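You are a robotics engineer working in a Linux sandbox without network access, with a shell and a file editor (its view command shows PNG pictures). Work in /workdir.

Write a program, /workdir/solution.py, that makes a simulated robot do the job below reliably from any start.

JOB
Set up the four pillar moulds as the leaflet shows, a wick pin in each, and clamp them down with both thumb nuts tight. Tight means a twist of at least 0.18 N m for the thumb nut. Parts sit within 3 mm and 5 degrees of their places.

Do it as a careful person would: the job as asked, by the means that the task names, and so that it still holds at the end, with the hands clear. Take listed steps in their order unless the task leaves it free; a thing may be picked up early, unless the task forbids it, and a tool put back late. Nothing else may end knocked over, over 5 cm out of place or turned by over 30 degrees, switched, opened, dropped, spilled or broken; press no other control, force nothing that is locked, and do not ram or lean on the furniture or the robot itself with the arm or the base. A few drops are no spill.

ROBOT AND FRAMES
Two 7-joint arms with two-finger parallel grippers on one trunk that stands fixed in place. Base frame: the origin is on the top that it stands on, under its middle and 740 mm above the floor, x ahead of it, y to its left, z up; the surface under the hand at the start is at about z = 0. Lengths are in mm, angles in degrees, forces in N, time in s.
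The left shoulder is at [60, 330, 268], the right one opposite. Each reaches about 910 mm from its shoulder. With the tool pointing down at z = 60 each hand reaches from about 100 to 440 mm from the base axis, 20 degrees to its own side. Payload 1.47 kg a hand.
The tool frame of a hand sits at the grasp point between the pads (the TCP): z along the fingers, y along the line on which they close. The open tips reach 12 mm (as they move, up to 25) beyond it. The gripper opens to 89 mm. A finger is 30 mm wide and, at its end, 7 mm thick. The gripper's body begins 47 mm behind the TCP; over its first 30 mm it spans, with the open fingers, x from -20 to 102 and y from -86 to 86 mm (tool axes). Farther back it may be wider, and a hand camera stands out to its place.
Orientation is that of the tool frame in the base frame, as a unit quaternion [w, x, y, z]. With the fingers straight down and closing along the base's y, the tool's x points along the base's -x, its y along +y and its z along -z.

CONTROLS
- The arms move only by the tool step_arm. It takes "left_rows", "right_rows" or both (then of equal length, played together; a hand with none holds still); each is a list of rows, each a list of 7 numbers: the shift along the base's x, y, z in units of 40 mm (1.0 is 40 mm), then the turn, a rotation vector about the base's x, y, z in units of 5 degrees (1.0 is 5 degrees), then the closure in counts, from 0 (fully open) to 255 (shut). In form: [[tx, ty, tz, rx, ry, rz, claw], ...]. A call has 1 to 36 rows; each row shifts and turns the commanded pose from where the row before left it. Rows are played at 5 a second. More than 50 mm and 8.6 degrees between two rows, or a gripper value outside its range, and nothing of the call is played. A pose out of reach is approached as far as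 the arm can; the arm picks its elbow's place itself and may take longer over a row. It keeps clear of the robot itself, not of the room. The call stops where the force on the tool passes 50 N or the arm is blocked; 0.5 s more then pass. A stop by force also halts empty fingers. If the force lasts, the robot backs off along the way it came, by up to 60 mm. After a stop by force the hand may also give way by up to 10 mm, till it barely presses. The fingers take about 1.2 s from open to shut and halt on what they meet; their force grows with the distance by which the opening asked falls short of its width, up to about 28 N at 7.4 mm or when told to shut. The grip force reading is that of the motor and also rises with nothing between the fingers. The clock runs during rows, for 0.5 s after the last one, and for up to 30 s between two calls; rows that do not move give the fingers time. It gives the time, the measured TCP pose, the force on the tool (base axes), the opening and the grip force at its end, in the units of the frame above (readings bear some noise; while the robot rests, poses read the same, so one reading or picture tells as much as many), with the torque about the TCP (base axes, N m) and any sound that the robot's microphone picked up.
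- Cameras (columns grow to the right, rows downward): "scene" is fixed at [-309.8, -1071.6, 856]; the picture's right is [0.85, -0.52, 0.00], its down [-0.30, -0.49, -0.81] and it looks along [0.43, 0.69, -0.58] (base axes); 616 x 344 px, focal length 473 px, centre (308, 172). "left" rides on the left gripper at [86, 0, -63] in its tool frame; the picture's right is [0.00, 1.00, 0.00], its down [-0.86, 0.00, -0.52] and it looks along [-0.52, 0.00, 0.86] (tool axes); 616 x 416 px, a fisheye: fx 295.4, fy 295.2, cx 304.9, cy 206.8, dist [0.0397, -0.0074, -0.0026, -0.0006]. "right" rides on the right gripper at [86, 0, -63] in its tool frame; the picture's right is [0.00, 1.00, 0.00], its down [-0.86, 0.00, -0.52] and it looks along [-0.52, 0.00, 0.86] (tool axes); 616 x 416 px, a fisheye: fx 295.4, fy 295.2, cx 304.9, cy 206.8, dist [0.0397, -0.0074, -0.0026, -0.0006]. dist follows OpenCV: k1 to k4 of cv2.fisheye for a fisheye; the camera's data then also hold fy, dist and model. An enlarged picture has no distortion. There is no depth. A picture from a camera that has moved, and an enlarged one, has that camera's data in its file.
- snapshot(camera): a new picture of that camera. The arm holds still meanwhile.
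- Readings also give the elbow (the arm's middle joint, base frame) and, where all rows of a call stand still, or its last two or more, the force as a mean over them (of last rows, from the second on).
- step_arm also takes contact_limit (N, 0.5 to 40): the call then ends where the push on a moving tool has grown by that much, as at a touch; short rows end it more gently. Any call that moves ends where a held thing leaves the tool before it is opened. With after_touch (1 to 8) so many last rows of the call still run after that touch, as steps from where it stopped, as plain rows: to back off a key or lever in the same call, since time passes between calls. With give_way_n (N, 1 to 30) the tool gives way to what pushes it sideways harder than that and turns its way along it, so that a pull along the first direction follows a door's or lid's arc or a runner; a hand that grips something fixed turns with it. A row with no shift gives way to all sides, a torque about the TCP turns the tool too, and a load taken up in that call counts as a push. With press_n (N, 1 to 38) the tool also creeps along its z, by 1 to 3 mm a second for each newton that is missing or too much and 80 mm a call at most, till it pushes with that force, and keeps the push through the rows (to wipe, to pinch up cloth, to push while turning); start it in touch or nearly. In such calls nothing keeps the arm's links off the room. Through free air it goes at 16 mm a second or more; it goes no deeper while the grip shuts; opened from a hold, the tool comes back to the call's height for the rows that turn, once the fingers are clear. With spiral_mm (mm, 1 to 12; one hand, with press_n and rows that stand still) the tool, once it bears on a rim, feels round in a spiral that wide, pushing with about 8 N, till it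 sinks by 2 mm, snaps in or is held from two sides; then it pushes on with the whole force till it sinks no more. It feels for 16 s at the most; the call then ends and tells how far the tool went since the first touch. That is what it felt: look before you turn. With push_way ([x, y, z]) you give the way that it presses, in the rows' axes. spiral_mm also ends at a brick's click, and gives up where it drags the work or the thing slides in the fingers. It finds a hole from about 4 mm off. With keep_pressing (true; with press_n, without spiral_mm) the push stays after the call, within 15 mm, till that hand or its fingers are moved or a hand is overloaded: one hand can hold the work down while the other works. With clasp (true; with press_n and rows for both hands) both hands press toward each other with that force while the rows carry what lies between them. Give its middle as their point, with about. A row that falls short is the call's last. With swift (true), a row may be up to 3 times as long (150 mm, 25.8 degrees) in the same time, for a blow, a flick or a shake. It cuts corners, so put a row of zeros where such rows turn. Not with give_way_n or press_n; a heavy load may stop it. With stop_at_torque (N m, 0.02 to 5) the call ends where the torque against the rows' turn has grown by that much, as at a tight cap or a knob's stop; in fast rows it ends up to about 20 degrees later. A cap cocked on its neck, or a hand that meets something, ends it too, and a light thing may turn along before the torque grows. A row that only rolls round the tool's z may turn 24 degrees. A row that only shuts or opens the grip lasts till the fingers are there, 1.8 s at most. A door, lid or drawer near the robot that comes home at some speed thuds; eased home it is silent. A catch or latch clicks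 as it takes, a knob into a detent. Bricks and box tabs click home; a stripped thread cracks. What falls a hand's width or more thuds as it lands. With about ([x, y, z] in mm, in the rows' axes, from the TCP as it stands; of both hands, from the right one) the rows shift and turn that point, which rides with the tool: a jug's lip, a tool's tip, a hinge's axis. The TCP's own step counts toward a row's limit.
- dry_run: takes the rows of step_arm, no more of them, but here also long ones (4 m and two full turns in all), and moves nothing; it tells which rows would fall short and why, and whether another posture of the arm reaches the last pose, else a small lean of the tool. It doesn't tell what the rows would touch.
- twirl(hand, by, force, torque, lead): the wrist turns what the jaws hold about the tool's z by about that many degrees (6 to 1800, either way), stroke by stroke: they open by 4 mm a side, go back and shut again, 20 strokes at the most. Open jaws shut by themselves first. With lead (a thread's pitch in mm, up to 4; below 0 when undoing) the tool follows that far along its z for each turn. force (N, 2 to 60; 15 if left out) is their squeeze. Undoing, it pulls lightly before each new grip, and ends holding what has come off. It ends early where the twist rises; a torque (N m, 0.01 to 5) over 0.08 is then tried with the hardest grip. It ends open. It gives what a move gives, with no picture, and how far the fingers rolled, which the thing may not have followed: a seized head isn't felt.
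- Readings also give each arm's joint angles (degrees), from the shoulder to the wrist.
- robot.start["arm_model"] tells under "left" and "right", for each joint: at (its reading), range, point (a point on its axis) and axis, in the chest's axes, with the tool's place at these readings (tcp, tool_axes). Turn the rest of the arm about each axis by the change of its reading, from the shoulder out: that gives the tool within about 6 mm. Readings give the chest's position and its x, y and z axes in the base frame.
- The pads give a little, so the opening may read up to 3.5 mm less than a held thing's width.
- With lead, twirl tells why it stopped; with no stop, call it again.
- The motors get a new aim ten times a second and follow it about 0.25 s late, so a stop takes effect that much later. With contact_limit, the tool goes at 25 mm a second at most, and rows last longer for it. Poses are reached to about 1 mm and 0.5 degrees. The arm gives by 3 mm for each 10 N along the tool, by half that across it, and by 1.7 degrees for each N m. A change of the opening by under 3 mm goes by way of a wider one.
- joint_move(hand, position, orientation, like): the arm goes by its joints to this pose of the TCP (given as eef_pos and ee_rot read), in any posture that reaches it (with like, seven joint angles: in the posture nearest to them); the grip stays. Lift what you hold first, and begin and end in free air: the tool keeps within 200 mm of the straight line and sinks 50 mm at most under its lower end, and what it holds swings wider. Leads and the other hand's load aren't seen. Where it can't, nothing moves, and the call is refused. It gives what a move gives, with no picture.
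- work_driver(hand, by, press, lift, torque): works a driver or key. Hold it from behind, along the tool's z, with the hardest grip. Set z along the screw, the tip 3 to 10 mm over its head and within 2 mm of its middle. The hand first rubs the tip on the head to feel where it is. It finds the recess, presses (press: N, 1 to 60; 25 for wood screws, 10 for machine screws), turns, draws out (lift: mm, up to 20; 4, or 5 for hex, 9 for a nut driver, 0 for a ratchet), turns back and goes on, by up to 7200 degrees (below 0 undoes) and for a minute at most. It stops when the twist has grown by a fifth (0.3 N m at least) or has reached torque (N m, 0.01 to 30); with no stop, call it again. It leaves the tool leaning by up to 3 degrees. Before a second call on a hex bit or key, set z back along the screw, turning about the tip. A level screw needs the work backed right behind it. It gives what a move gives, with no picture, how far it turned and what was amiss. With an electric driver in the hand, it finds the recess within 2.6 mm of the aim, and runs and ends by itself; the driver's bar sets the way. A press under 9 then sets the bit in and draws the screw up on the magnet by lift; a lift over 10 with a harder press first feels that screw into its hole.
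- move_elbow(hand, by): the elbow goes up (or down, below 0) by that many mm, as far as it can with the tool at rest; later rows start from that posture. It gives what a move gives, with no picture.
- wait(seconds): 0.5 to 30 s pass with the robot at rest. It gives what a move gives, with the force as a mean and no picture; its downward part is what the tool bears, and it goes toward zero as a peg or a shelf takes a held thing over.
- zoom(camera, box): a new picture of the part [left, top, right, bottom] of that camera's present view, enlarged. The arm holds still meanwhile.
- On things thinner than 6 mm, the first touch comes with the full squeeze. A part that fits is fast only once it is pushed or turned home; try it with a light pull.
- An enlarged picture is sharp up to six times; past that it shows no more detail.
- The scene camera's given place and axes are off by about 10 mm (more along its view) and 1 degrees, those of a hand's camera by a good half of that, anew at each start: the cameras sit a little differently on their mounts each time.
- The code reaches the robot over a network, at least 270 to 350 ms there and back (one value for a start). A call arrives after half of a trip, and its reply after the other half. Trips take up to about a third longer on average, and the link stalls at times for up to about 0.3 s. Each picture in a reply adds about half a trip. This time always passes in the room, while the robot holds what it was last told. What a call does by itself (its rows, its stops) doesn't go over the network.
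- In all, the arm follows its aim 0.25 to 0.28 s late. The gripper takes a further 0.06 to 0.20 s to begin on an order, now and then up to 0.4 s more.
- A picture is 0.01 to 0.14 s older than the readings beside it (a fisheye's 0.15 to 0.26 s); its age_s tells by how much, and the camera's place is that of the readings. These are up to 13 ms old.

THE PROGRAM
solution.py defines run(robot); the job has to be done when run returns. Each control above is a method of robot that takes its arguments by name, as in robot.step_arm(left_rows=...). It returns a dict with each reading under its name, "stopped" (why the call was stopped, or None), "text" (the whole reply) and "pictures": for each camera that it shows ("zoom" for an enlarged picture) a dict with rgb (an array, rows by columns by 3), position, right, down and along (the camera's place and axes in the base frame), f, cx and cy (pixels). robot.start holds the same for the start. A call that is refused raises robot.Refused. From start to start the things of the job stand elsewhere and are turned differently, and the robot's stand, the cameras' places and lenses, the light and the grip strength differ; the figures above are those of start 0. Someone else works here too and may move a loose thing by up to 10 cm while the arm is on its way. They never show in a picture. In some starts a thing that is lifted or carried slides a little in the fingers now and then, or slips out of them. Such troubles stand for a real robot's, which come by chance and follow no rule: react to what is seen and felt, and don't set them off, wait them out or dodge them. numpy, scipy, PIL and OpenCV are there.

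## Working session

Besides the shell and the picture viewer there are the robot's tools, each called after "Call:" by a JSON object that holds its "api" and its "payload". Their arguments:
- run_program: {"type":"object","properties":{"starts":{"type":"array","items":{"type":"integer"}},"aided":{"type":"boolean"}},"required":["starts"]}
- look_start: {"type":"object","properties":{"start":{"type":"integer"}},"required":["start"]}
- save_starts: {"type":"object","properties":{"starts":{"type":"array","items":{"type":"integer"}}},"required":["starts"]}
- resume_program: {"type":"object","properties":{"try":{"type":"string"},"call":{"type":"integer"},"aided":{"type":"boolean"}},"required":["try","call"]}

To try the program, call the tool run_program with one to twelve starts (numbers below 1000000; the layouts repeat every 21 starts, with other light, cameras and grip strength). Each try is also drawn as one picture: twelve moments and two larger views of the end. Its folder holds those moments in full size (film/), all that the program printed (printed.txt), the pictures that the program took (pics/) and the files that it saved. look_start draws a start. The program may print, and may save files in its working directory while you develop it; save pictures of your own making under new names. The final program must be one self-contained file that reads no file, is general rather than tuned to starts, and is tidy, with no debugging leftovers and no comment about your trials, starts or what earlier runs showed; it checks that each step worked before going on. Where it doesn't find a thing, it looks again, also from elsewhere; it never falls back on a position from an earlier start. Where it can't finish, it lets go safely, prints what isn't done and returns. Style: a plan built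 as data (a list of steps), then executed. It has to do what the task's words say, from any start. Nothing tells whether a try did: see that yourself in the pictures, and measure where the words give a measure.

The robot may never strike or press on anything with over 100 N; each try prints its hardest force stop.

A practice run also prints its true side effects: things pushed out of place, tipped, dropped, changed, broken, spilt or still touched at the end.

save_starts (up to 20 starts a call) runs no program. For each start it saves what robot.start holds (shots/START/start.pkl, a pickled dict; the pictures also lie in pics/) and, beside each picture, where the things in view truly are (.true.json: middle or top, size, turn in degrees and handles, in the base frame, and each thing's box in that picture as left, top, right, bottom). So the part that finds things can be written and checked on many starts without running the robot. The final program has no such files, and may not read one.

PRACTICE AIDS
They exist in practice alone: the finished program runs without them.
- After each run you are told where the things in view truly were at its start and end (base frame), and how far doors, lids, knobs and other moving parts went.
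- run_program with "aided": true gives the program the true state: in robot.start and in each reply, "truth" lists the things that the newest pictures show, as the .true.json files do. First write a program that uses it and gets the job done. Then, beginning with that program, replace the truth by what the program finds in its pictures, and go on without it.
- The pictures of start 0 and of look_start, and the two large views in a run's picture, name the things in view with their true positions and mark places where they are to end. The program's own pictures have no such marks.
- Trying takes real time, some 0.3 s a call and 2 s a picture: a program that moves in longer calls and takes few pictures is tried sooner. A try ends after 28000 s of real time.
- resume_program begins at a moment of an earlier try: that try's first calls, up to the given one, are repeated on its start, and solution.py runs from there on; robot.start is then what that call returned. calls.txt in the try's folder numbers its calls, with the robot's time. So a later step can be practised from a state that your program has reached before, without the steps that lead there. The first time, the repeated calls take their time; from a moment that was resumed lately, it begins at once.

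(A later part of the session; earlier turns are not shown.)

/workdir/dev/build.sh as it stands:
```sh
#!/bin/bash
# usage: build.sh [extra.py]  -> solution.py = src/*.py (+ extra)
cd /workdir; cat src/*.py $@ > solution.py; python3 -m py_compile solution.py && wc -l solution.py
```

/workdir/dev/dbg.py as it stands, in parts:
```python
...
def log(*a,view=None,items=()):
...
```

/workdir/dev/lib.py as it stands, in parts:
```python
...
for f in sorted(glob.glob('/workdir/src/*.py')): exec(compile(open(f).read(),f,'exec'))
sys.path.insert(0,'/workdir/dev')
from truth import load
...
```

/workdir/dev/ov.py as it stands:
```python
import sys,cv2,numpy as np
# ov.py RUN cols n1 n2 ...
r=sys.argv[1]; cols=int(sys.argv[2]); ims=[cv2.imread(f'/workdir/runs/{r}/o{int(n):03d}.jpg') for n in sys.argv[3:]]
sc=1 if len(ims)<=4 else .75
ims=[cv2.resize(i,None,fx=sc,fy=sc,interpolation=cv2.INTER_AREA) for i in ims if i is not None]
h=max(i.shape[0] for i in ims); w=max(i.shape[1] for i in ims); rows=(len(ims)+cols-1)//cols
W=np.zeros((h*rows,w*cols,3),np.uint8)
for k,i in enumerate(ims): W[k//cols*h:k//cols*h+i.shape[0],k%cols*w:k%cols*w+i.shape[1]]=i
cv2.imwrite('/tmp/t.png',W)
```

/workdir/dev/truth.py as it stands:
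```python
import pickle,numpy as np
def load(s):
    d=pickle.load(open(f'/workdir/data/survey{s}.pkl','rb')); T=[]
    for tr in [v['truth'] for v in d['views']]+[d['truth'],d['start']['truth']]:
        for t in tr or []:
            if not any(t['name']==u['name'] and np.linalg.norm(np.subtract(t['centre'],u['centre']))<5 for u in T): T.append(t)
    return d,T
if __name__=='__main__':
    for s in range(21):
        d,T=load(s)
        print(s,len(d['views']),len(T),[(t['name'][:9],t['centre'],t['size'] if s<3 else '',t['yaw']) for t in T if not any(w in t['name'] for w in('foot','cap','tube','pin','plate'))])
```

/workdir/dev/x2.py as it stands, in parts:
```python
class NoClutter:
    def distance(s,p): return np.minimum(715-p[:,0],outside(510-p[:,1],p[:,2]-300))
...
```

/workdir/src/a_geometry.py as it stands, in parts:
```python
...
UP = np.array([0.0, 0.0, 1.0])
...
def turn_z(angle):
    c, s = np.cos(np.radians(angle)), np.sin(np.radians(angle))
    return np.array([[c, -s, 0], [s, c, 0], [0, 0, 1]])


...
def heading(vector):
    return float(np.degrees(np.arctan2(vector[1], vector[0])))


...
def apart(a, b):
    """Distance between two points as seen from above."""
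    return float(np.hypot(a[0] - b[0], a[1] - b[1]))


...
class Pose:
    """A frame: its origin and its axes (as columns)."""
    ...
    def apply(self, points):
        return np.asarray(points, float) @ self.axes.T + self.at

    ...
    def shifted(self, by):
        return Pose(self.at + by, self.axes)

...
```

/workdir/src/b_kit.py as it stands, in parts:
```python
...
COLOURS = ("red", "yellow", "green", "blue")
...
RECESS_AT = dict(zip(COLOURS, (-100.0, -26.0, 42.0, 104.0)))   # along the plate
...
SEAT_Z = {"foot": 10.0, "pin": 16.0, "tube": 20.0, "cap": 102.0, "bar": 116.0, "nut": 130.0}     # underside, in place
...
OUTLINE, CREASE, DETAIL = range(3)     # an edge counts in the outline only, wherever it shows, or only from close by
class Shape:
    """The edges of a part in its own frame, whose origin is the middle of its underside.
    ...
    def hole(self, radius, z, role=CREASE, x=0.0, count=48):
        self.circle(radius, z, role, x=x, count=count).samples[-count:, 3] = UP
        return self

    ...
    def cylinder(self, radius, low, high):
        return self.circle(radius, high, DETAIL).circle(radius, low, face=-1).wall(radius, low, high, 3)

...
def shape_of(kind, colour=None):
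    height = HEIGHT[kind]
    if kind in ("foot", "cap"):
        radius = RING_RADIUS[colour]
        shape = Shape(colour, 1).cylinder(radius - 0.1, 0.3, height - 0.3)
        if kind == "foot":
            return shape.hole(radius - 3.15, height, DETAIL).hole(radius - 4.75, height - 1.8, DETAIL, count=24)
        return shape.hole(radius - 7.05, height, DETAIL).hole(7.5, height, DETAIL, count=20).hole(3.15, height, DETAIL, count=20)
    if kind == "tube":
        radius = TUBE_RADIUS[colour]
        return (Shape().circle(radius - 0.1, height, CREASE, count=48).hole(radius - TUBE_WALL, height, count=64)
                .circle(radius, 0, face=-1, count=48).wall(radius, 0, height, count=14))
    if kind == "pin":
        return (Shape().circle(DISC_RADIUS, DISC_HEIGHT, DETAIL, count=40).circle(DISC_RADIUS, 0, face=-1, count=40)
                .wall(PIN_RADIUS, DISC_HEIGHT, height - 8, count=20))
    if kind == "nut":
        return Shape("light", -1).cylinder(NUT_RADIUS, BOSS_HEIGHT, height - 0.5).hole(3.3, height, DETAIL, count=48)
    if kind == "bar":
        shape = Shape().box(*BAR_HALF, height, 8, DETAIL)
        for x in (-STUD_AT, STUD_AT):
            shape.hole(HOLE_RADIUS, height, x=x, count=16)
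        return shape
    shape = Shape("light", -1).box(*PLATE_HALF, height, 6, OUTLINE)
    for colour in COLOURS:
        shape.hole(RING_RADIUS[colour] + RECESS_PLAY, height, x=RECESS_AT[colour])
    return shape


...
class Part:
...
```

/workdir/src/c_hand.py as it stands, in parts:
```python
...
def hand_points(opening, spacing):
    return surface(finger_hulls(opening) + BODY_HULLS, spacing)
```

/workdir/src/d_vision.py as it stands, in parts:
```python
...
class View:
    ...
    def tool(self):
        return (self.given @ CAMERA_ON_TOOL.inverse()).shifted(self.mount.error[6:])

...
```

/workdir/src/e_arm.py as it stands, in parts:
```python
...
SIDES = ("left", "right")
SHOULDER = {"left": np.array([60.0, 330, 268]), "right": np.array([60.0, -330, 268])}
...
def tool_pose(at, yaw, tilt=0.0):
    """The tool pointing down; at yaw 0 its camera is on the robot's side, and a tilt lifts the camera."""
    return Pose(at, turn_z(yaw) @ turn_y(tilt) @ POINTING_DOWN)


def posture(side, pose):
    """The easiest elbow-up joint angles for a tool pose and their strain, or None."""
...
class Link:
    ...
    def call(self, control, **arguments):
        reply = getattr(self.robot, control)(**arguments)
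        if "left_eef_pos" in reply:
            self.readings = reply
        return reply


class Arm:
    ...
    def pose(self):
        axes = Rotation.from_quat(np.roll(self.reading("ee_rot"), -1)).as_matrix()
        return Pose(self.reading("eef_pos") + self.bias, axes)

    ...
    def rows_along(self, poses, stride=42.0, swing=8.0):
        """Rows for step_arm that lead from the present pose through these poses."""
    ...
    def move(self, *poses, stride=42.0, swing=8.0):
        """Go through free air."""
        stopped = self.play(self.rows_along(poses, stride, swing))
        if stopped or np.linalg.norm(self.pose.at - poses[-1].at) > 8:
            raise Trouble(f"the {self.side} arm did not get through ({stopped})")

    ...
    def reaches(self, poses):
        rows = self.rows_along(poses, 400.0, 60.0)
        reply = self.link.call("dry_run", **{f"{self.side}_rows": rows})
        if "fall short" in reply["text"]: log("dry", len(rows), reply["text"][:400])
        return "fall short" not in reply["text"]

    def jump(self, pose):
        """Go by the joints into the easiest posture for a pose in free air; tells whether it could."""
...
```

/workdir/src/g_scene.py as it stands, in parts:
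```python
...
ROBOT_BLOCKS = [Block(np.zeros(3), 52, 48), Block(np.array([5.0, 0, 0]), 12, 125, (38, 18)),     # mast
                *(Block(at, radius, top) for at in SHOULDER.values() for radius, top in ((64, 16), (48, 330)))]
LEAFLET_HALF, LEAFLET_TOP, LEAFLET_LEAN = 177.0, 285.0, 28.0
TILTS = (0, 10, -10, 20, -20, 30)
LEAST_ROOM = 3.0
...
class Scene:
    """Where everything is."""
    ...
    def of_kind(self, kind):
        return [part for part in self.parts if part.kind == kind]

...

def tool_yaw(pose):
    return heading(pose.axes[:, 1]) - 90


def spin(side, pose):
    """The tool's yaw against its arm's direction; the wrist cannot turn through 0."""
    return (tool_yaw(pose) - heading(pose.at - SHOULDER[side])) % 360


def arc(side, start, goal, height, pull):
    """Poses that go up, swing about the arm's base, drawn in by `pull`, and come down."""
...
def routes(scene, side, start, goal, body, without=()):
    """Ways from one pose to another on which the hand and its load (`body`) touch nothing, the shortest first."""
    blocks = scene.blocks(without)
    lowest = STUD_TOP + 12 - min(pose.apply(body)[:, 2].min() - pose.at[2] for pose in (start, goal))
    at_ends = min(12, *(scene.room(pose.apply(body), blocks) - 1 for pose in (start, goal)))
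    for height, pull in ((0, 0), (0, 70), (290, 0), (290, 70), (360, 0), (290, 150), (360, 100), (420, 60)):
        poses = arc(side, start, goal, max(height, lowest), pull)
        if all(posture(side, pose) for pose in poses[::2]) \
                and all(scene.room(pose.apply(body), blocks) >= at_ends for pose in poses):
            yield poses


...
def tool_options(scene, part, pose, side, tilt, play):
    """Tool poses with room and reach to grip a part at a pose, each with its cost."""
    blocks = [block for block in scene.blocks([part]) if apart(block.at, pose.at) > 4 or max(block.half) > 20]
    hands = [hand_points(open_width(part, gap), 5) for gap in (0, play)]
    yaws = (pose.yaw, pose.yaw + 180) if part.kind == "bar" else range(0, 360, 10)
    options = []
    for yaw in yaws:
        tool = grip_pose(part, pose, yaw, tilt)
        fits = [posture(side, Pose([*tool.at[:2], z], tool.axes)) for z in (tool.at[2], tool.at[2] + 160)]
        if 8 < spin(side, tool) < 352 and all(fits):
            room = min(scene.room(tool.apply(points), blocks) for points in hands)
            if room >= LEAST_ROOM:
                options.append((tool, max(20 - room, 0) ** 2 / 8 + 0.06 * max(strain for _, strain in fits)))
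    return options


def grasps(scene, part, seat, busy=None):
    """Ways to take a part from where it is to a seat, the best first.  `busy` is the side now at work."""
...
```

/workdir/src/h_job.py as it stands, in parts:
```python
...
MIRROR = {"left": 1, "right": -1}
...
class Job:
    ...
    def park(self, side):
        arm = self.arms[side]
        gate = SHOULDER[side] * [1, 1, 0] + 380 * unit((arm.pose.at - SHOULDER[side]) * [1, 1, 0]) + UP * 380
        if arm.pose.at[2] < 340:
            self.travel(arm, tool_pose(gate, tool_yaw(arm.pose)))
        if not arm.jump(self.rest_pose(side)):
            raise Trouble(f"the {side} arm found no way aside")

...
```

View /tmp/t.png

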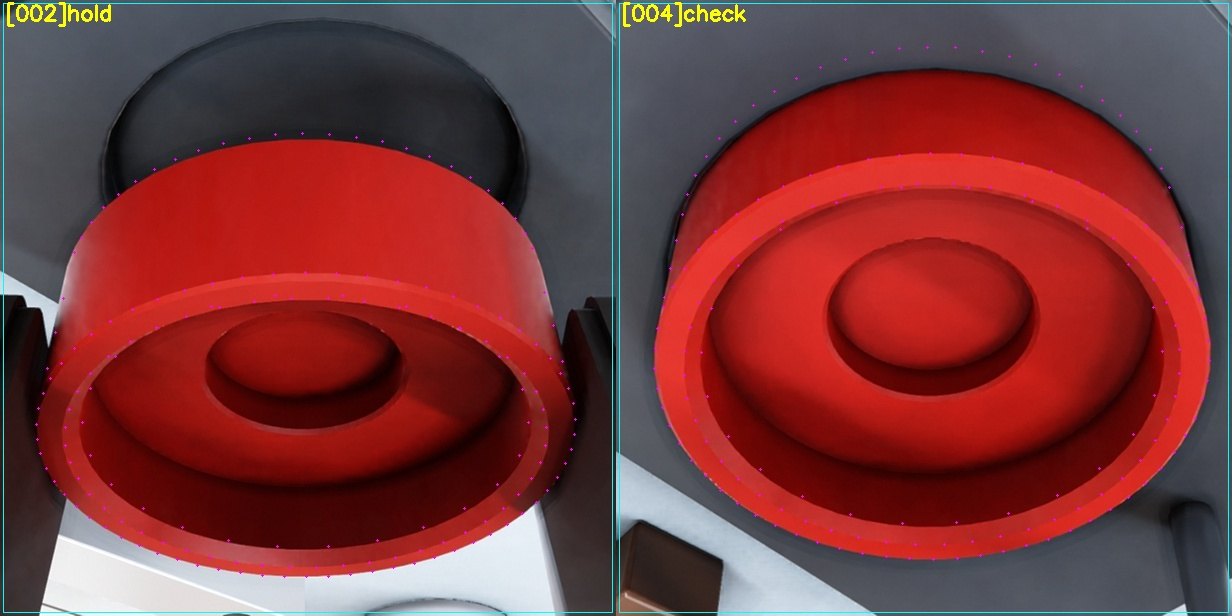

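```bash
cd /workdir; python3 - <<'E'
s=open('/workdir/src/b_kit.py').read()
s=s.replace('''        shape = Shape(colour, 1).cylinder(radius - 0.1, 0.3, height - 0.3)
        if kind == "foot":
            return shape.hole(radius - 3.15, height, DETAIL).hole(radius - 4.75, height - 1.8, DETAIL, count=24)
''','''        shape = Shape(colour, 1).cylinder(radius - 0.1, 1.3 if kind == "foot" else 0.3, height - 0.3)
        if kind == "foot":
            return shape.hole(radius - 3.15, height, DETAIL)
''')
open('/workdir/src/b_kit.py','w').write(s)
E
cat > dev/x3.py <<'E'
def run(robot):
    job=Job(robot); arms=job.arms; rng=np.random.default_rng(int(abs(robot.start['left_eef_pos'][0]*10+robot.start['right_eef_pos'][1]*1000)))
    for a in arms.values(): p=a.pose; a.move(Pose([*p.at[:2],max(350,p.at[2])],p.axes))
    out=[]
    for side in SIDES:
        job.park('right' if side=='left' else 'left'); a=arms[side]
        p=[330,120*MIRROR[side],350]; assert a.jump(tool_pose(p,heading(p-SHOULDER[side])+180))
        n=0
        while n<(190 if side=='left' else 110):
            if rng.random()<.7: r=rng.uniform(95,215 if side=='left' else 270); az=rng.uniform(-100,80); at=SHOULDER['left']*[1,1,0]+turn_z(az)@[r,0,0]
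            else: r=rng.uniform(70,190); az=rng.uniform(-85,85); at=turn_z(az)@[r,0,0]
            at[2]=rng.choice([30,92]); yaw=rng.uniform(0,360); tilt=rng.choice([-20,-10,0,0,10,20,30,40]); g=tool_pose(at,yaw,tilt); h=g.shifted(UP*(140-at[2]))
            if not 8<spin(side,g)<352 or not posture(side,g) or not posture(side,h): continue
            pts=g.apply(hand_points(60,10))
            if min(b.distance(pts).min() for b in ROBOT_BLOCKS)<3: continue
            poses=arc(side,a.pose,h,190,0); rows=a.rows_along(poses[::1+len(poses)//20]+[h,g],400,60)
            a.claw=83; rows=[r[:6]+[83] for r in rows]
            t=job.link.call('dry_run',**{side+'_rows':rows})['text']; n+=1
            out.append((side,at,yaw,tilt,len(rows),t))
    pickle.dump(out,open('dry.pkl','wb'))
E
dev/build.sh dev/dbg.py dev/x3.py
```

```text
1067 solution.py
```

Call:
{"api": "run_program", "payload": {"starts": [1,2,3,4]}}

```text
start 1: the program ran to its end; ended at 118 s after 306 calls; force stops 0; side effects: none; picture: runs/015_start1/film.png
truly, at the start (base frame, mm): mould base plate middle [394.0, 106.0, 70.0], turned -96.0 degrees; red mould foot middle [454.0, 351.0, 10.0], turned 176.0 degrees; wick pin middle [389.0, -92.0, 50.0], turned -90.0 degrees; widest mould tube middle [526.0, 352.0, 45.0], turned -85.0 degrees; red centring cap middle [292.0, -189.0, 7.0], turned -53.0 degrees; yellow mould foot middle [213.0, 351.0, 10.0], turned -87.0 degrees; wick pin middle [424.0, -184.0, 50.0], turned -59.0 degrees; wide mould tube middle [426.0, 457.0, 45.0], turned -36.0 degrees; yellow centring cap middle [276.0, 113.0, 7.0], turned -71.0 degrees; green mould foot middle [366.0, 348.0, 10.0], turned -36.0 degrees; wick pin middle [503.0, -122.0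, 50.0], turned -119.0 degrees; slim mould tube middle [70.0, 227.0, 45.0], turned 177.0 degrees; green centring cap middle [262.0, 16.0, 7.0], turned -146.0 degrees; blue mould foot middle [351.0, 453.0, 10.0], turned -27.0 degrees; wick pin middle [511.0, -178.0, 50.0], turned -61.0 degrees; slimmest mould tube middle [236.0, 184.0, 45.0], turned 78.0 degrees
truly, at the end (base frame, mm): mould base plate middle [394.0, 106.0, 70.0], turned -96.0 degrees; red mould foot middle [454.0, 351.0, 10.0], turned 176.0 degrees; wick pin middle [389.0, -92.0, 50.0], turned -90.0 degrees; widest mould tube middle [526.0, 352.0, 45.0], turned -85.0 degrees; red centring cap middle [292.0, -189.0, 7.0], turned -53.0 degrees; yellow mould foot middle [213.0, 351.0, 10.0], turned -87.0 degrees; wick pin middle [424.0, -184.0, 50.0], turned -59.0 degrees; wide mould tube middle [426.0, 457.0, 45.0], turned -36.0 degrees; yellow centring cap middle [276.0, 113.0, 7.0], turned -71.0 degrees; green mould foot middle [366.0, 348.0, 10.0], turned -36.0 degrees; wick pin middle [503.0, -122.0, 50.0], turned -119.0 degrees; slim mould tube middle [70.0, 227.0, 45.0], turned 177.0 degrees; green centring cap middle [262.0, 16.0, 7.0], turned -146.0 degrees; blue mould foot middle [351.0, 453.0, 10.0], turned -27.0 degrees; wick pin middle [511.0, -178.0, 50.0], turned -61.0 degrees; slimmest mould tube middle [236.0, 184.0, 45.0], turned 78.0 degrees

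start 2: the program ran to its end; ended at 108 s after 306 calls; force stops 0; side effects: none; picture: runs/015_start2/film.png
truly, at the start (base frame, mm): mould base plate middle [252.0, 67.0, 70.0], turned -90.0 degrees; wick pin middle [262.0, -205.0, 50.0], turned -74.0 degrees; widest mould tube middle [472.0, 347.0, 45.0], turned -61.0 degrees; red centring cap middle [132.0, 114.0, 7.0], turned 63.0 degrees; yellow mould foot middle [179.0, 356.0, 10.0], turned 6.0 degrees; wick pin middle [341.0, -199.0, 50.0], turned -112.0 degrees; wide mould tube middle [298.0, 311.0, 45.0], turned -158.0 degrees; yellow centring cap middle [131.0, -64.0, 7.0], turned 112.0 degrees; green mould foot middle [22.0, 225.0, 10.0], turned -32.0 degrees; wick pin middle [389.0, -131.0, 50.0], turned -102.0 degrees; slim mould tube middle [369.0, 401.0, 45.0], turned -58.0 degrees; green centring cap middle [218.0, -279.0, 7.0], turned -107.0 degrees; blue mould foot middle [438.0, 272.0, 10.0], turned 96.0 degrees; wick pin middle [341.0, -259.0, 50.0], turned -58.0 degrees; slimmest mould tube middle [161.0, 261.0, 45.0], turned 104.0 degrees; blue centring cap middle [434.0, -285.0, 7.0], turned 64.0 degrees
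truly, at the end (base frame, mm): mould base plate middle [252.0, 67.0, 70.0], turned -90.0 degrees; red mould foot middle [98.0, 460.0, 10.0], turned -56.0 degrees; wick pin middle [262.0, -205.0, 50.0], turned -74.0 degrees; widest mould tube middle [472.0, 347.0, 45.0], turned -61.0 degrees; red centring cap middle [132.0, 114.0, 7.0], turned 63.0 degrees; yellow mould foot middle [179.0, 356.0, 10.0], turned 6.0 degrees; wick pin middle [341.0, -199.0, 50.0], turned -112.0 degrees; wide mould tube middle [298.0, 311.0, 45.0], turned -158.0 degrees; yellow centring cap middle [131.0, -64.0, 7.0], turned 112.0 degrees; green mould foot middle [22.0, 225.0, 10.0], turned -32.0 degrees; wick pin middle [389.0, -131.0, 50.0], turned -102.0 degrees; slim mould tube middle [369.0, 401.0, 45.0], turned -58.0 degrees; green centring cap middle [218.0, -279.0, 7.0], turned -107.0 degrees; blue mould foot middle [438.0, 272.0, 10.0], turned 96.0 degrees; wick pin middle [341.0, -259.0, 50.0], turned -58.0 degrees; slimmest mould tube middle [161.0, 261.0, 45.0], turned 104.0 degrees

start 3: the program ran to its end; ended at 117 s after 306 calls; force stops 0; side effects: none; picture: runs/015_start3/film.png
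truly, at the start (base frame, mm): mould base plate middle [376.0, 73.0, 70.0], turned -89.0 degrees; red mould foot middle [207.0, 17.0, 10.0], turned -176.0 degrees; wick pin middle [421.0, -171.0, 50.0], turned -61.0 degrees; widest mould tube middle [151.0, 415.0, 45.0], turned -29.0 degrees; red centring cap middle [327.0, -222.0, 7.0], turned -97.0 degrees; yellow mould foot middle [230.0, 130.0, 10.0], turned -98.0 degrees; wick pin middle [393.0, -277.0, 50.0], turned -73.0 degrees; wide mould tube middle [279.0, 433.0, 45.0], turned 142.0 degrees; yellow centring cap middle [391.0, -380.0, 7.0], turned -137.0 degrees; wick pin middle [500.0, -151.0, 50.0], turned -59.0 degrees; slim mould tube middle [328.0, 327.0, 45.0], turned 17.0 degrees; green centring cap middle [595.0, -342.0, 7.0], turned -109.0 degrees; blue mould foot middle [402.0, 316.0, 10.0], turned 3.0 degrees; wick pin middle [458.0, -308.0, 50.0], turned -72.0 degrees; slimmest mould tube middle [415.0, 384.0, 45.0], turned -7.0 degrees; blue centring cap middle [254.0, -75.0, 7.0], turned -87.0 degrees
truly, at the end (base frame, mm): mould base plate middle [376.0, 73.0, 70.0], turned -89.0 degrees; red mould foot middle [207.0, 17.0, 10.0], turned -176.0 degrees; wick pin middle [421.0, -171.0, 50.0], turned -61.0 degrees; widest mould tube middle [151.0, 415.0, 45.0], turned -29.0 degrees; red centring cap middle [327.0, -222.0, 7.0], turned -97.0 degrees; yellow mould foot middle [230.0, 130.0, 10.0], turned -98.0 degrees; wick pin middle [393.0, -277.0, 50.0], turned -73.0 degrees; wide mould tube middle [279.0, 433.0, 45.0], turned 142.0 degrees; yellow centring cap middle [391.0, -380.0, 7.0], turned -137.0 degrees; green mould foot middle [54.0, 221.0, 10.0], turned 81.0 degrees;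 wick pin middle [500.0, -151.0, 50.0], turned -59.0 degrees; slim mould tube middle [328.0, 327.0, 45.0], turned 17.0 degrees; green centring cap middle [595.0, -342.0, 7.0], turned -109.0 degrees; blue mould foot middle [402.0, 316.0, 10.0], turned 3.0 degrees; wick pin middle [458.0, -308.0, 50.0], turned -72.0 degrees; slimmest mould tube middle [415.0, 384.0, 45.0], turned -7.0 degrees

start 4: the program ran to its end; ended at 118 s after 306 calls; force stops 0; side effects: none; picture: runs/015_start4/film.png
truly, at the start (base frame, mm): mould base plate middle [319.0, 65.0, 70.0], turned -90.0 degrees; red mould foot middle [333.0, 334.0, 10.0], turned -95.0 degrees; wick pin middle [367.0, -161.0, 50.0], turned -96.0 degrees; widest mould tube middle [163.0, 448.0, 45.0], turned -32.0 degrees; red centring cap middle [404.0, -343.0, 7.0], turned 35.0 degrees; yellow mould foot middle [229.0, 308.0, 10.0], turned 151.0 degrees; wick pin middle [284.0, -216.0, 50.0], turned -55.0 degrees; wide mould tube middle [321.0, 431.0, 45.0], turned 136.0 degrees; yellow centring cap middle [320.0, -352.0, 7.0], turned 178.0 degrees; green mould foot middle [72.0, 230.0, 10.0], turned 140.0 degrees; wick pin middle [463.0, -115.0, 50.0], turned -83.0 degrees; slim mould tube middle [207.0, 28.0, 45.0], turned 73.0 degrees; green centring cap middle [427.0, -229.0, 7.0], turned 40.0 degrees; blue mould foot middle [408.0, 357.0, 10.0], turned -24.0 degrees; wick pin middle [334.0, -284.0, 50.0], turned -62.0 degrees; slimmest mould tube middle [264.0, -263.0, 45.0], turned 173.0 degrees
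truly, at the end (base frame, mm): mould base plate middle [319.0, 65.0, 70.0], turned -90.0 degrees; red mould foot middle [333.0, 334.0, 10.0], turned -95.0 degrees; wick pin middle [367.0, -161.0, 50.0], turned -96.0 degrees; widest mould tube middle [163.0, 448.0, 45.0], turned -32.0 degrees; red centring cap middle [404.0, -343.0, 7.0], turned 35.0 degrees; yellow mould foot middle [229.0, 308.0, 10.0], turned 151.0 degrees; wick pin middle [284.0, -216.0, 50.0], turned -55.0 degrees; wide mould tube middle [321.0, 431.0, 45.0], turned 136.0 degrees; yellow centring cap middle [320.0, -352.0, 7.0], turned 178.0 degrees; green mould foot middle [72.0, 230.0, 10.0], turned 140.0 degrees; wick pin middle [463.0, -115.0, 50.0], turned -83.0 degrees; slim mould tube middle [207.0, 28.0, 45.0], turned 73.0 degrees; green centring cap middle [427.0, -229.0, 7.0], turned 40.0 degrees; blue mould foot middle [408.0, 357.0, 10.0], turned -24.0 degrees; wick pin middle [334.0, -284.0, 50.0], turned -62.0 degrees; slimmest mould tube middle [264.0, -263.0, 45.0], turned 173.0 degrees
```

```bash
cd /workdir; cat > /tmp/a.py <<'E'
import sys,re; sys.path.insert(0,'/workdir/dev')
from lib import *
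from collections import Counter
g={'np':np}; exec(open('dev/kin1.py').read(),g)
D=[x for s in(1,2,3,4) for x in pickle.load(open(f'runs/015_start{s}/dry.pkl','rb'))]
R=[]
for side,at,yaw,tilt,n,t in D:
    cls='ok' if 'fall short' not in t else 'alt' if 'another posture' in t else 'no'
    why=re.search(r'\(row (\d+): ([^;]*);',t); 
    P=tool_pose(at,yaw,tilt); q,st=posture(side,P); W=g['fk'](side,q)[3]
    pts=P.apply(hand_points(60,5)); d=[b.distance(pts).min() for b in ROBOT_BLOCKS]
    R.append(dict(side=side,at=at,tilt=tilt,cls=cls,why=re.sub(r'\d+ ','',why.group(2)) if why and 'joint' not in why.group(2) else why.group(2) if why else '',q=q,st=st,W=W,mast=min(d[:2]),col=min(d[2:4]),r=apart(at,SHOULDER['left']),last=int(why.group(1))-n if why else 0,P=P))
pickle.dump([{k:v for k,v in r.items() if k!='P'}|{'axes':r['P'].axes} for r in R],open('/tmp/dry.pkl','wb'))
for side in SIDES:
  for near in (True,False):
    S=[r for r in R if r['side']==side and (apart(r['at'],[0,0])<190)==near]
    print(side,'mast' if near else 'base',Counter((r['cls'],r['why'][:32]) for r in S).most_common())
    key='mast' if near else 'col'
    for lo,hi in ((0,15),(15,25),(25,35),(35,50),(50,70),(70,100),(100,300)):
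        c=Counter(r['cls'] for r in S if lo<=r[key]<hi); print('   ',lo,hi,dict(c),end='')
    print()
S=[r for r in R if r['side']=='left' and r['r']<220]
for lo,hi in((0,150),(150,160),(160,165),(165,170),(170,173),(173,176),(176,181)):
    print('J4',lo,hi,dict(Counter(r['cls'] for r in S if lo<=r['q'][3]<hi and r['col']>25)))
for lo,hi in((0,10),(10,20),(20,40),(40,60),(60,100),(100,400)):
    print('strain',lo,hi,dict(Counter(r['cls'] for r in S if lo<=r['st']<hi and r['col']>25)))
E
python3 /tmp/a.py
```

```text
left mast [(('ok', ''), 227), (('no', "the arm would meet the robot's b"), 8), (('alt', "the arm would meet the robot's b"), 8), (('alt', 'joint 2, 4 at its end (1 is at t'), 6), (('alt', 'the arm would meet the other arm'), 6), (('no', 'the arm would meet the other arm'), 5), (('alt', 'joint 4, 7 at its end (1 is at t'), 2), (('alt', 'joint 4 at its end (1 is at the '), 1), (('alt', 'joint 1 at its end (1 is at the '), 1), (('alt', 'joint 1, 4 at its end (1 is at t'), 1)]
    0 15 {'ok': 46, 'no': 5, 'alt': 1}    15 25 {'ok': 42, 'no': 3, 'alt': 2}    25 35 {'ok': 23, 'no': 1, 'alt': 2}    35 50 {'ok': 63, 'no': 1, 'alt': 3}    50 70 {'ok': 34, 'alt': 10}    70 100 {'no': 3, 'ok': 19, 'alt': 7}    100 300 {}
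left base [(('ok', ''), 298), (('no', "the arm would meet the robot's b"), 107), (('alt', 'joint 2, 4 at its end (1 is at t'), 59), (('alt', "the arm would meet the robot's b"), 19), (('no', 'joint 2, 4 at its end (1 is at t'), 5), (('alt', 'joint 4, 7 at its end (1 is at t'), 5), (('alt', 'joint 4 at its end (1 is at the '), 2)]
    0 15 {'alt': 8, 'no': 66}    15 25 {'alt': 17, 'no': 27, 'ok': 7}    25 35 {'no': 14, 'alt': 23, 'ok': 24}    35 50 {'ok': 52, 'alt': 25, 'no': 5}    50 70 {'ok': 87, 'alt': 11}    70 100 {'ok': 108, 'alt': 1}    100 300 {'ok': 20}
right mast [(('ok', ''), 187), (('alt', 'the arm would meet the other arm'), 10), (('no', "the arm would meet the robot's b"), 10), (('alt', 'joint 2, 4 at its end (1 is at t'), 8), (('alt', "the arm would meet the robot's b"), 3), (('no', 'joint 4 at its end (1 is at the '), 1), (('no', 'the arm would meet the other arm'), 1), (('alt', 'joint 2, 4, 7 at its end (1 is a'), 1)]
    0 15 {'ok': 36, 'no': 6, 'alt': 1}    15 25 {'ok': 25, 'no': 2, 'alt': 2}    25 35 {'ok': 33, 'alt': 1, 'no': 1}    35 50 {'ok': 49, 'alt': 7, 'no': 1}    50 70 {'ok': 33, 'alt': 6}    70 100 {'alt': 4, 'ok': 11, 'no': 2}    100 300 {'alt': 1}
right base [(('no', 'the arm would meet the other arm'), 90), (('ok', ''), 78), (('alt', 'the arm would meet the other arm'), 48), (('alt', 'the arm is stretched'), 3)]
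    0 15 {'no': 35, 'alt': 2}    15 25 {'no': 22, 'alt': 2}    25 35 {'no': 8, 'alt': 4, 'ok': 2}    35 50 {'no': 15, 'alt': 12, 'ok': 4}    50 70 {'no': 9, 'alt': 20, 'ok': 7}    70 100 {'alt': 10, 'ok': 23, 'no': 1}    100 300 {'ok': 42, 'alt': 1}
J4 0 150 {'ok': 2}
J4 150 160 {'ok': 40, 'no': 2, 'alt': 3}
J4 160 165 {'ok': 37, 'alt': 18, 'no': 5}
J4 165 170 {'ok': 57, 'alt': 21, 'no': 5}
J4 170 173 {'alt': 26, 'ok': 41, 'no': 3}
J4 173 176 {'ok': 33, 'alt': 3}
J4 176 181 {'ok': 142, 'no': 4, 'alt': 2}
strain 0 10 {'ok': 9}
strain 10 20 {'ok': 22}
strain 20 40 {'ok': 81, 'no': 2, 'alt': 1}
strain 40 60 {'ok': 44}
strain 60 100 {'ok': 60, 'no': 2}
strain 100 400 {'no': 15, 'alt': 72, 'ok': 136}
```

```bash
cd /workdir; cat > /tmp/a.py <<'E'
import sys,re; sys.path.insert(0,'/workdir/dev')
from lib import *
from collections import Counter
R=pickle.load(open('/tmp/dry.pkl','rb'))
for side in SIDES:
    S=[r for r in R if r['side']==side and r['r']<275 and apart(r['at'],[0,0])>190 and (side=='right' or r['st']<100 or r['cls']!='alt')]
    y=np.array([r['cls']=='ok' for r in S]); F={}
    for r in S:
        P=Pose(r['at'],r['axes']); pts=np.vstack([P.apply(hand_points(60,10)),P.shifted(UP*(140-r['at'][2])).apply(hand_points(60,10))])-SHOULDER['left']
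        for nm,(lo,hi) in dict(low=(-268,-120),mid=(-120,-50),top=(-50,70)).items():
            m=(pts[:,2]>lo)&(pts[:,2]<hi); F.setdefault(nm,[]).append(np.hypot(*pts[m,:2].T).min() if m.any() else 400)
    F={k:np.array(v) for k,v in F.items()}
    best=sorted((int(((F['low']>a)&(F['mid']>b)&(F['top']>c)!=y).sum()),a,b,c) for a in range(50,130,5) for b in range(50,170,5) for c in range(50,190,5))
    print(side,len(S),y.sum(),best[:6])
S=[r for r in R if apart(r['at'],[0,0])<190 and r['cls']=='no']
for r in S[:30]: print(r['side'],r['at'].round(),r['tilt'],round(tool_yaw(Pose(r['at'],r['axes']))),r['why'][14:],round(r['mast']),r['W'].round(),end=' | ')
E
python3 /tmp/a.py
```

```text
left 414 298 [(20, 80, 50, 65), (20, 80, 55, 65), (20, 80, 60, 65), (20, 80, 65, 60), (20, 80, 65, 65), (21, 80, 50, 60)]
right 219 78 [(20, 50, 115, 130), (20, 55, 115, 130), (20, 60, 115, 130), (20, 65, 115, 130), (20, 70, 115, 130), (20, 75, 115, 130)]
left [  33. -145.   30.] 20 -78 meet the other arm 42 [  52. -156.  287.] | left [  20. -180.   30.] 40 -143 meet the other arm 84 [ -89. -215.  261.] | left [ 8. 81. 92.] 10 89 meet the robot's body 31 [ 26. 196. 322.] | left [ 30. 186.  30.] 20 11 meet the robot's body 80 [184. 193. 237.] | right [ 28. 119.  92.] -20 15 meet the robot's body 14 [-14.  33. 332.] | right [ 98. 156.  92.] 40 -136 meet the robot's body 38 [ 12. -21. 259.] | right [54. 73. 92.] -10 43 meet the robot's body 9 [ 44. -29. 329.] | right [  17. -114.   30.] -20 57  end (1 is at the shoulder) 24 [ -93. -217.  239.] | left [  28. -102.   30.] 20 -157 meet the robot's body 4 [-17. -69. 282.] | left [ 37. -91.  92.] 30 -59 meet the other arm 25 [  92. -131.  341.] | left [23. 71. 92.] 20 -90 meet the robot's body 6 [ 39.  57. 349.] | left [107. -91.  92.] 40 -203 meet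 the robot's body 10 [ 18.  10. 312.] | left [  83. -163.   92.] 20 -46 meet the other arm 92 [ 126. -153.  346.] | right [ 26. 127.  30.] 40 -38 meet the robot's body 6 [118. -38. 206.] | right [ 33. -97.  30.] -20 41 meet the robot's body 4 [  38. -186.  272.] | right [ 23. 117.  92.] 0 75 meet the robot's body 26 [ 28.  41. 339.] | right [115. 147.  30.] 20 -249 meet the other arm 87 [ 80. 154. 286.] | left [45. 76. 92.] 20 -119 meet the robot's body 5 [ 21.  72. 349.] | left [ 91. -56.  92.] -10 -20 meet the robot's body 9 [ 65.  33. 333.] | left [ 24. -97.  92.] 40 -43 meet the other arm 23 [ 126. -146.  325.] | left [  49. -181.   30.] 40 -227 meet the robot's body 18 [-20.  -3. 204.] | right [ 91. 150.  92.] 40 -123 meet the robot's body 22 [ 30. -46. 248.] | right [42. 92. 92.] 30 -127 meet the robot's body 3 [ 36. -40. 314.] | right [ 36. 101.  30.] 30 3 meet the robot's body 4 [116.  50. 271.] | right [  19. -188.   92.] 20 -170 meet the robot's body 87 [   6. -222.  348.] | 
```

```bash
cd /workdir; python3 - <<'E'
s=open('/workdir/src/g_scene.py').read()
s=s.replace('''def tool_yaw(pose):''','''def arm_room(side, points):
    """How far these points of a hand stay outside the margins that the arms keep from their columns."""
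    return min((np.hypot(*(points - at)[:, :2].T) - np.where((name != side) & (points[:, 2] > 150), 125, 80)).min()
               for name, at in SHOULDER.items())


def tool_yaw(pose):''')
a=s.index("        if 8 < spin(side, tool)"); b=s.index("    return options")
s=s[:a]+'''        if not (8 < spin(side, tool) < 352 and all(fits)):
            continue
        strain = max(strain for _, strain in fits)
        margin = min(arm_room(side, tool.apply(hands[1]) + UP * rise) for rise in (0, 110))
        room = min(scene.room(tool.apply(points), blocks) for points in hands) if margin > -6 else 0
        if room >= LEAST_ROOM:
            options.append((tool, max(20 - room, 0) ** 2 / 8 + max(12 - margin, 0) + 0.06 * strain + 0.4 * max(strain - 90, 0)))
'''+s[b:]
s=s.replace("TILTS = (0, 10, -10, 20, -20, 30)","TILTS = (0, 10, -10, 20, -20, 30, 40)")
s=s.replace("                and all(scene.room(","                and all(arm_room(side, pose.apply(body)) > -8 for pose in poses) \\\n                and all(scene.room(")
open('/workdir/src/g_scene.py','w').write(s)
E
cat > /tmp/a.py <<'E'
import sys; sys.path.insert(0,'/workdir/dev')
from lib import *
class NoClutter:
    def distance(s,p): return 715-p[:,0]
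TUB=dict(zip(('widest','wide','slim','slimmest'),COLOURS))
def mk(t):
    w=t['name'].split(); k=w[-1]; c=TUB.get(w[0]) if k=='tube' else w[0] if k in('foot','cap') else None
    return Part(k,c,Pose([*t['centre'][:2],0],turn_z(t['yaw'])))
for s in range(int(sys.argv[1]),21,2):
    d,T=load(s)
    parts=[mk(t) for t in T]
    sc=Scene(parts,Pose([1535,110,0]),NoClutter()); out=[]
    for k in('foot','pin','tube','cap'):
        for c,p in zip(COLOURS,sc.of_kind(k)):
            seat=sc.plate.pose@Pose([RECESS_AT[p.colour or c],0,SEAT_Z[k]])
            if min(apart(p.pose.at,x) for x in SHOULDER.values())<230 or apart(p.pose.at,[0,0])<170:
                G=grasps(sc,p,seat)
                g=G[0] if G else None
                if not g or g.cost>20: out.append(f"{p}{p.pose.at[:2]} "+(f"{g.side[0]} c{g.cost:.0f} t{180-g.pick.lean:.0f} st{posture(g.side,g.pick)[1]:.0f}" if g else 'NONE'))
            p.pose=seat
    print(s,' | '.join(out),flush=True)
E
python3 /tmp/a.py 0 > /tmp/o0 & python3 /tmp/a.py 1 > /tmp/o1; wait; sort -n /tmp/o0 /tmp/o1
```

```text
0 blue foot[ 87. 190.] l c23 t20 st17
1 yellow foot[213. 351.] l c21 t20 st14 | green tube[ 70. 227.] l c32 t20 st28
2 red foot[ 98. 460.] l c20 t20 st26 | yellow foot[179. 356.] l c23 t20 st64 | green foot[ 22. 225.] l c39 t20 st120 | blue tube[161. 261.] l c23 t20 st30
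3 green foot[ 54. 221.] l c47 t20 st130 | red tube[151. 415.] l c20 t20 st22
4 green foot[ 72. 230.] l c61 t40 st82
5 yellow foot[133. 437.] l c22 t20 st26 | green foot[182. 232.] l c22 t20 st14
6 blue foot[248. 330.] r c21 t20 st23
7 
8 
9 blue foot[148. 280.] l c60 t40 st86 | green cap[ 100. -227.] r c43 t20 st126
10 blue foot[225. 257.] l c21 t10 st38 | yellow cap[ 176. -370.] r c22 t20 st59
11 
12 yellow foot[160. 423.] l c22 t20 st25 | blue foot[ 85. 167.] l c23 t20 st6
13 blue foot[203. 363.] l c24 t20 st44
14 yellow foot[ 84. 191.] l c21 t20 st25
15 yellow foot[198. 274.] l c21 t20 st17
16 yellow tube[185. 363.] l c21 t20 st15
17 blue foot[198. 290.] l c24 t20 st17
18 yellow foot[162. 267.] l c26 t20 st85
19 blue foot[135. 246.] l c40 t20 st117
20 red foot[133. 217.] l c20 t20 st26 | blue foot[226. 286.] l c22 t20 st3
```

```bash
cd /workdir
dev/build.sh dev/dbg.py dev/x2.py
```

```text
1083 solution.py
```

Call:
{"api": "run_program", "payload": {"starts": [1]}}

```text
start 1: the program ran to its end; ended at 570 s after 340 calls; force stops 0; side effects: none; picture: runs/016_start1/film.png
truly, at the start (base frame, mm): mould base plate middle [394.0, 106.0, 70.0], turned -96.0 degrees; red mould foot middle [454.0, 351.0, 10.0], turned 176.0 degrees; wick pin middle [389.0, -92.0, 50.0], turned -90.0 degrees; widest mould tube middle [526.0, 352.0, 45.0], turned -85.0 degrees; red centring cap middle [292.0, -189.0, 7.0], turned -53.0 degrees; yellow mould foot middle [213.0, 351.0, 10.0], turned -87.0 degrees; wick pin middle [424.0, -184.0, 50.0], turned -59.0 degrees; wide mould tube middle [426.0, 457.0, 45.0], turned -36.0 degrees; yellow centring cap middle [276.0, 113.0, 7.0], turned -71.0 degrees; green mould foot middle [366.0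, 348.0, 10.0], turned -36.0 degrees; wick pin middle [503.0, -122.0, 50.0], turned -119.0 degrees; slim mould tube middle [70.0, 227.0, 45.0], turned 177.0 degrees; green centring cap middle [262.0, 16.0, 7.0], turned -146.0 degrees; blue mould foot middle [351.0, 453.0, 10.0], turned -27.0 degrees; wick pin middle [511.0, -178.0, 50.0], turned -61.0 degrees; slimmest mould tube middle [236.0, 184.0, 45.0], turned 78.0 degrees
truly, at the end (base frame, mm): mould base plate middle [394.0, 106.0, 70.0], turned -96.0 degrees; red mould foot middle [406.0, 205.0, 20.0], turned -169.0 degrees; wick pin middle [401.0, 273.0, 18.0], turned 38.0 degrees; widest mould tube middle [401.0, 212.0, 70.0], turned -100.0 degrees; red centring cap middle [401.0, 165.0, 44.0], turned -4.0 degrees; yellow mould foot middle [397.0, 132.0, 20.0], turned -167.0 degrees; wide mould tube middle [396.0, 132.0, 65.0], turned -76.0 degrees; yellow centring cap middle [396.0, 131.0, 109.0], turned -52.0 degrees; green mould foot middle [390.0, 64.0, 20.0], turned -67.0 degrees; slim mould tube middle [391.0, 64.0, 65.0], turned -163.0 degrees; green centring cap middle [391.0, 63.0, 109.0], turned -116.0 degrees; blue mould foot middle [384.0, 2.0, 20.0], turned 175.0 degrees; wick pin middle [384.0, 2.0, 65.0], turned -58.0 degrees; slimmest mould tube middle [384.0, 2.0, 65.0], turned 58.0 degrees; blue centring cap middle [384.0, 2.0, 109.0], turned -15.0 degrees; clamp bar middle [499.0, 115.0, 21.0], turned -90.0 degrees
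```

```bash
cd /workdir; grep -v -E '^(left|right|chest)' runs/016_start1/log.txt | cut -c1-150 | sed 's/  */ /g' | awk '/^==/{printf "\n"} {printf "%s| ",$0}' | cut -c1-620
```

```text
== red foot left 13.19 30.0 10.0 6.2 | see red foot [-1.28 -0.13 0. ] 1.0 [001]| grip 58.0 27.2 [0.14 0.71 1.25] [-0.4 -0.6 0. ] | hold [-0.81 -0.2 0.7 ] [ 0. -0.63 -0. ] 0.83 [002]| seat [-0.05 0.22 0. ] 1.0 26 [003]| ready [0.1 0.08 0.26] [0.12 0. 0.08] | touch True [ 0.5 -0.22 -0.24] [0.1 0.5 0.6] | check [-100.01 -0.25 9.55] 0.86 0.85 [004]| 
== yellow foot left 18.69 -180.0 20.0 33.5 | see yellow foot [0.88 0.23 0. ] 1.0 [005]| grip 52.0 27.3 [ 1. -1.33 0.93] [-0.8 0.2 0.7] | hold [-0.98 -0.23 0.6 ] [-0. 0.43 0. ] 0.93 [006]| seat [0.43 0.56 0. ] 1.0 32 [007]| ready [ 0.52 0.72 -0.48] [-0.25 0.02 0.32] | touch True [-0.88 0.02 -0.08] [-0.8 0.2 1. ] | check [-26.69 -0.13 9.33] 0.36 0.89 [008]| 
== green foot left 0.3 -90.0 0.0 69.4 | see green foot [ 0.5 -0.03 0. ] 1.0 [009]| grip 45.6 27.1 [0.35 0.99 0.46] [0. 0.4 0.3] | hold [ 0.21 -0.23 0.56] [-0. -0.47 0. ] 0.9 [010]| seat [0.17 0.19 0. ] 1.0 30 [011]| ready [ 0.43 -0.5 0.09] [ 0.09 -0.33 0.1 ] | touch True [-0.27 -0.5 4.19] [ 0. -0.5 0.3] | press [-0.47 -0.4 -0.61] [-3.5 4.1 8.7] h: 89.1| check [41.79 0.33 9.92] 1.45 0.97 [012]| 
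== blue foot left 26.96 50.0 20.0 104.9 | see blue foot [0.13 0.07 0. ] 0.99 [013]| grip 38.7 27.2 [-0.61 -0.63 0.13] [0.4 0.2 0.8] | hold [ 0.93 -0.18 0.94] [-0. 2.39 -0. ] 0.88 [014]| seat [0.21 1.11 0. ] 0.99 33 [015]| ready [ 0.07 0. -0.43] [-0.16 0.08 0.11] | touch True [ 0.07 -0.3 4.47] [0. 1.2 1. ] | press [ 0.07 -0.7 0.87] [-2.5 0.1 0.7] p_width: 89.1| check [103.24 0.01 9.86] 0.83 0.89 [016]| 
== pin left 0.27 80.0 0.0 147.7 | see pin [-0.02 -1. 0. ] 0.77 [017]| grip 5.2 26.4 [ 0.66 0.89 -0.83] [-0.5 1.1 -0.2] | hold [-3.43 -0.04 3.49] [ 0. -0.42 -0. ] 0.94 [018]| seat [ 0.17 -0.6 0. ] 1.0 76 [019]| ready [-0.07 -0.09 0.7 ] [ 0.06 0.03 -0.02] | touch True [-0.17 0.01 -0. ] [-1.1 -0.9 0.4] | check [-98.29 -0.34 15.97] 4.06 0.34 [020]| 
== pin left 0.52 -100.0 0.0 180.6 | see pin [-1.2 -1.04 0. ] 0.82 [021]| grip 4.8 27.1 [-0.08 -0.87 0.61] [0.5 0.1 0.1] | hold [-0.17 -0.06 3.47] [ 0. -1.76 -0. ] 0.94 [022]| seat [-0.2 -1.16 0. ] 0.95 95 [023]| ready [ 0.94 -0.1 -0.44] [0.1 0.08 0.36] | touch False [-0.96 0.2 -4.44] [ 0.4 -0.1 2.9] | check [-25. -0.5 11.54] 0.45 0.99 [024]| 
== pin left 0.16 -130.0 0.0 214.4 | see pin [-1.16 -0.66 0. ] 0.79 [025]| grip 4.8 26.5 [-0.82 -0.73 1.46] [ 0.2 -0.4 -0.2] | hold [-1.05 -0.25 3.89] [-0. -0.95 0. ] 0.94 [026]| seat [ 0.05 -0.89 0. ] 0.98 95 [027]| ready [ 0.12 -0.1 -0.19] [0.14 0.16 0.1 ] | touch True [ 0.82 -0.5 -0.39] [-1.5 1. 0.8] | check [43.46 -0.68 15.99] 0.74 0.98 [028]| 
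== pin left 2.56 -120.0 0.0 242.5 | see pin [-1.18 -0.52 0. ] 0.8 [029]| grip 4.7 26.7 [-0.88 0.36 1. ] [ 0.2 -0.7 0. ] | hold [-1.35 -0.16 5.91] [ 0. -0.48 0. ] 0.96 [030]| seat [ 0.02 -0.77 0. ] 0.93 87 [031]| ready [-0.15 -0.08 0.01] [0.1 0.05 0. ] | touch True [-0.55 -0.78 -3.29] [-0.3 -0.1 0.1] | check [106.11 -0.88 12.13] 1.99 0.89 [032]| 
== red tube left 1.29 -240.0 0.0 272.3 | see red tube [0.51 0.79 0. ] 0.77 [033]| grip 47.5 27.1 [ 1.35 -0.37 1.13] [0.6 0.7 0.7] | hold [-0.82 -0.5 0.53] [-0. 0.23 0. ] 0.97 [034]| seat [-0.41 0.01 0. ] 0.73 30 [035]| ready [-0.11 0.39 0.29] [ 0.35 -0.12 -0.02] | touch True [0.79 0.39 8.99] [ 0.1 -2.4 1.1] | press [1.19 0.79 8.49] [-1.1 0.4 8.8] | spiral [1.09 1.39 5.99] [-0.9 0.7 6.9] rque: [-0.01, 0.02, 0.01]| the left tool went since the first touch: [0.1, 0.7, -2.3]| check [-102.87 -2.44 25.49] 0.71 0.19 [036]| 
== yellow tube left 17.65 90.0 10.0 322.2 | see yellow tube [0.37 0.22 0. ] 0.79 [037]| grip 41.7 27.1 [-1.61 -0.4 -1.11] [0. 0.5 1.2] | hold [-1.43 -0.36 0.68] [-0. 0.1 -0. ] 0.94 [038]| seat [-0.87 0.79 0. ] 0.81 40 [039]| ready [-0.02 0.54 -0.8 ] [-0.12 -0.02 -0.11] | touch True [ 0.18 -0.66 -0.4 ] [ 0.7 0.6 -0.3] | check [-26. -1.28 19.36] 0.59 0.96 [040]| 
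== green tube left 28.58 90.0 20.0 354.5 | see green tube [-0.14 -0.56 0. ] 0.85 [041]| grip 36.3 28.0 [ 0.32 0.51 -1.94] [-0.2 0. 1. ] | hold [-1.58 -0.25 0.78] [ 0. 0.17 -0. ] 0.96 [042]| seat [0.82 0.47 0. ] 0.67 42 [043]| ready [-1.14 -0.71 -0.07] [0.04 0.16 0.07] | touch True [-0.24 0.29 -0.37] [0.1 0.5 0.2] | check [42.24 0.89 19.17] 0.69 1.0 [044]| 
== blue tube left 1.62 -100.0 0.0 386.9 | see blue tube [-0.03 1.52 0. ] 0.63 [045]| grip 29.7 27.5 [-1.72 0.14 0.41] [0.1 1. 0. ] | hold [-1.2 -0.46 0.69] [ 0. 0.29 -0. ] 0.85 [046]| seat [ 0.03 -0.31 0. ] 0.92 118 [047]| ready [ 0.23 -0.2 0.02] [-0.41 0.31 0.41] | touch True [ 0.13 -0.6 -0.98] [-0.4 -0.1 1.2] | check [103.23 1.24 18.66] 0.77 0.98 [048]| 
== red cap left 0.11 30.0 0.0 421.1 | see red cap [-0.62 -0.34 0. ] 1.0 [049]| grip 57.5 27.6 [-1.11 0.52 0.65] [ 0.6 -0.6 3.6] | hold [-0.31 -0.24 0.33] [ 0. -0.24 0. ] 0.93 [050]| seat [-3.03 0.15 0. ] 0.13 61 [051]| ready [ 0.13 0.17 -0.03] [-0.11 0.01 0.05] | touch True [ 0.13 0.47 11.27] [-0.6 -0.1 1.2] | press [ 0.23 -0.23 10.67] [-2.5 0.1 7.1] | spiral [-3.87 -3.63 8.17] [0.1 0. 6.9] e: [-0.04, -0.04, 0.04]| the left tool went since the first touch: [-4.0, -3.4, -2.5]| check [-97.6 -8.58 105.83] 0.73 0.18 [052]| 
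== yellow cap left 0.54 -120.0 0.0 473.6 | see yellow cap [0.04 0.41 0. ] 0.84 [053]| grip 50.6 27.2 [ 0.34 1.06 -0.45] [-0.5 -0.5 0.1] | hold [-0.25 -0.28 -0.26] [ 0. -0.08 0. ] 0.88 [054]| seat [-0.85 -1.19 0. ] 0.96 65 [055]| ready [-0.53 -0.59 -0.34] [-0.11 0.29 0.02] | touch True [ 0.17 -0.09 0.26] [0.3 0.9 0.3] | check [-25.57 -1.08 101.83] 0.48 0.95 [056]| 
== green cap left 1.21 -120.0 0.0 506.0 | see green cap [0.22 0.92 0. ] 1.0 [057]| grip 45.9 27.6 [ 0.07 0.56 -0.69] [-0.7 0.3 0.7] | hold [-0.16 -0.25 -0.29] [-0. -0.11 0. ] 0.89 [058]| seat [-0.22 -0.8 0. ] 0.94 66 [059]| ready [ 0.19 0.59 -1.01] [-0.01 0.23 0. ] | touch True [-0.11 -0.71 0.39] [-0.4 -0.1 1.4] | check [ 41.97 0.73 102.05] 0.4 0.94 [060]| 
== blue cap left 1.19 70.0 0.0 535.4 | see blue cap [-0.14 -1.13 0. ] 1.0 [061]| grip 38.2 27.7 [-0.28 0.13 0.2 ] [-0.6 -0.1 0.1] | hold [-0.93 -0.31 -0.33] [ 0. -0.26 -0. ] 0.86 [062]| seat [ 1.49 -0.82 0. ] 0.99 77 [063]| ready [0.66 0.49 0.03] [0.04 0.12 0.08] | touch True [-0.14 -0.11 0.23] [0.3 0.5 1.7] | check [103.72 1.48 101.46] 0.39 0.9 [064]| 
```

```bash
cd /workdir; python3 dev/ov.py 016_start1 3 17 18 20 22 24 35
```

```text
(no output)
```

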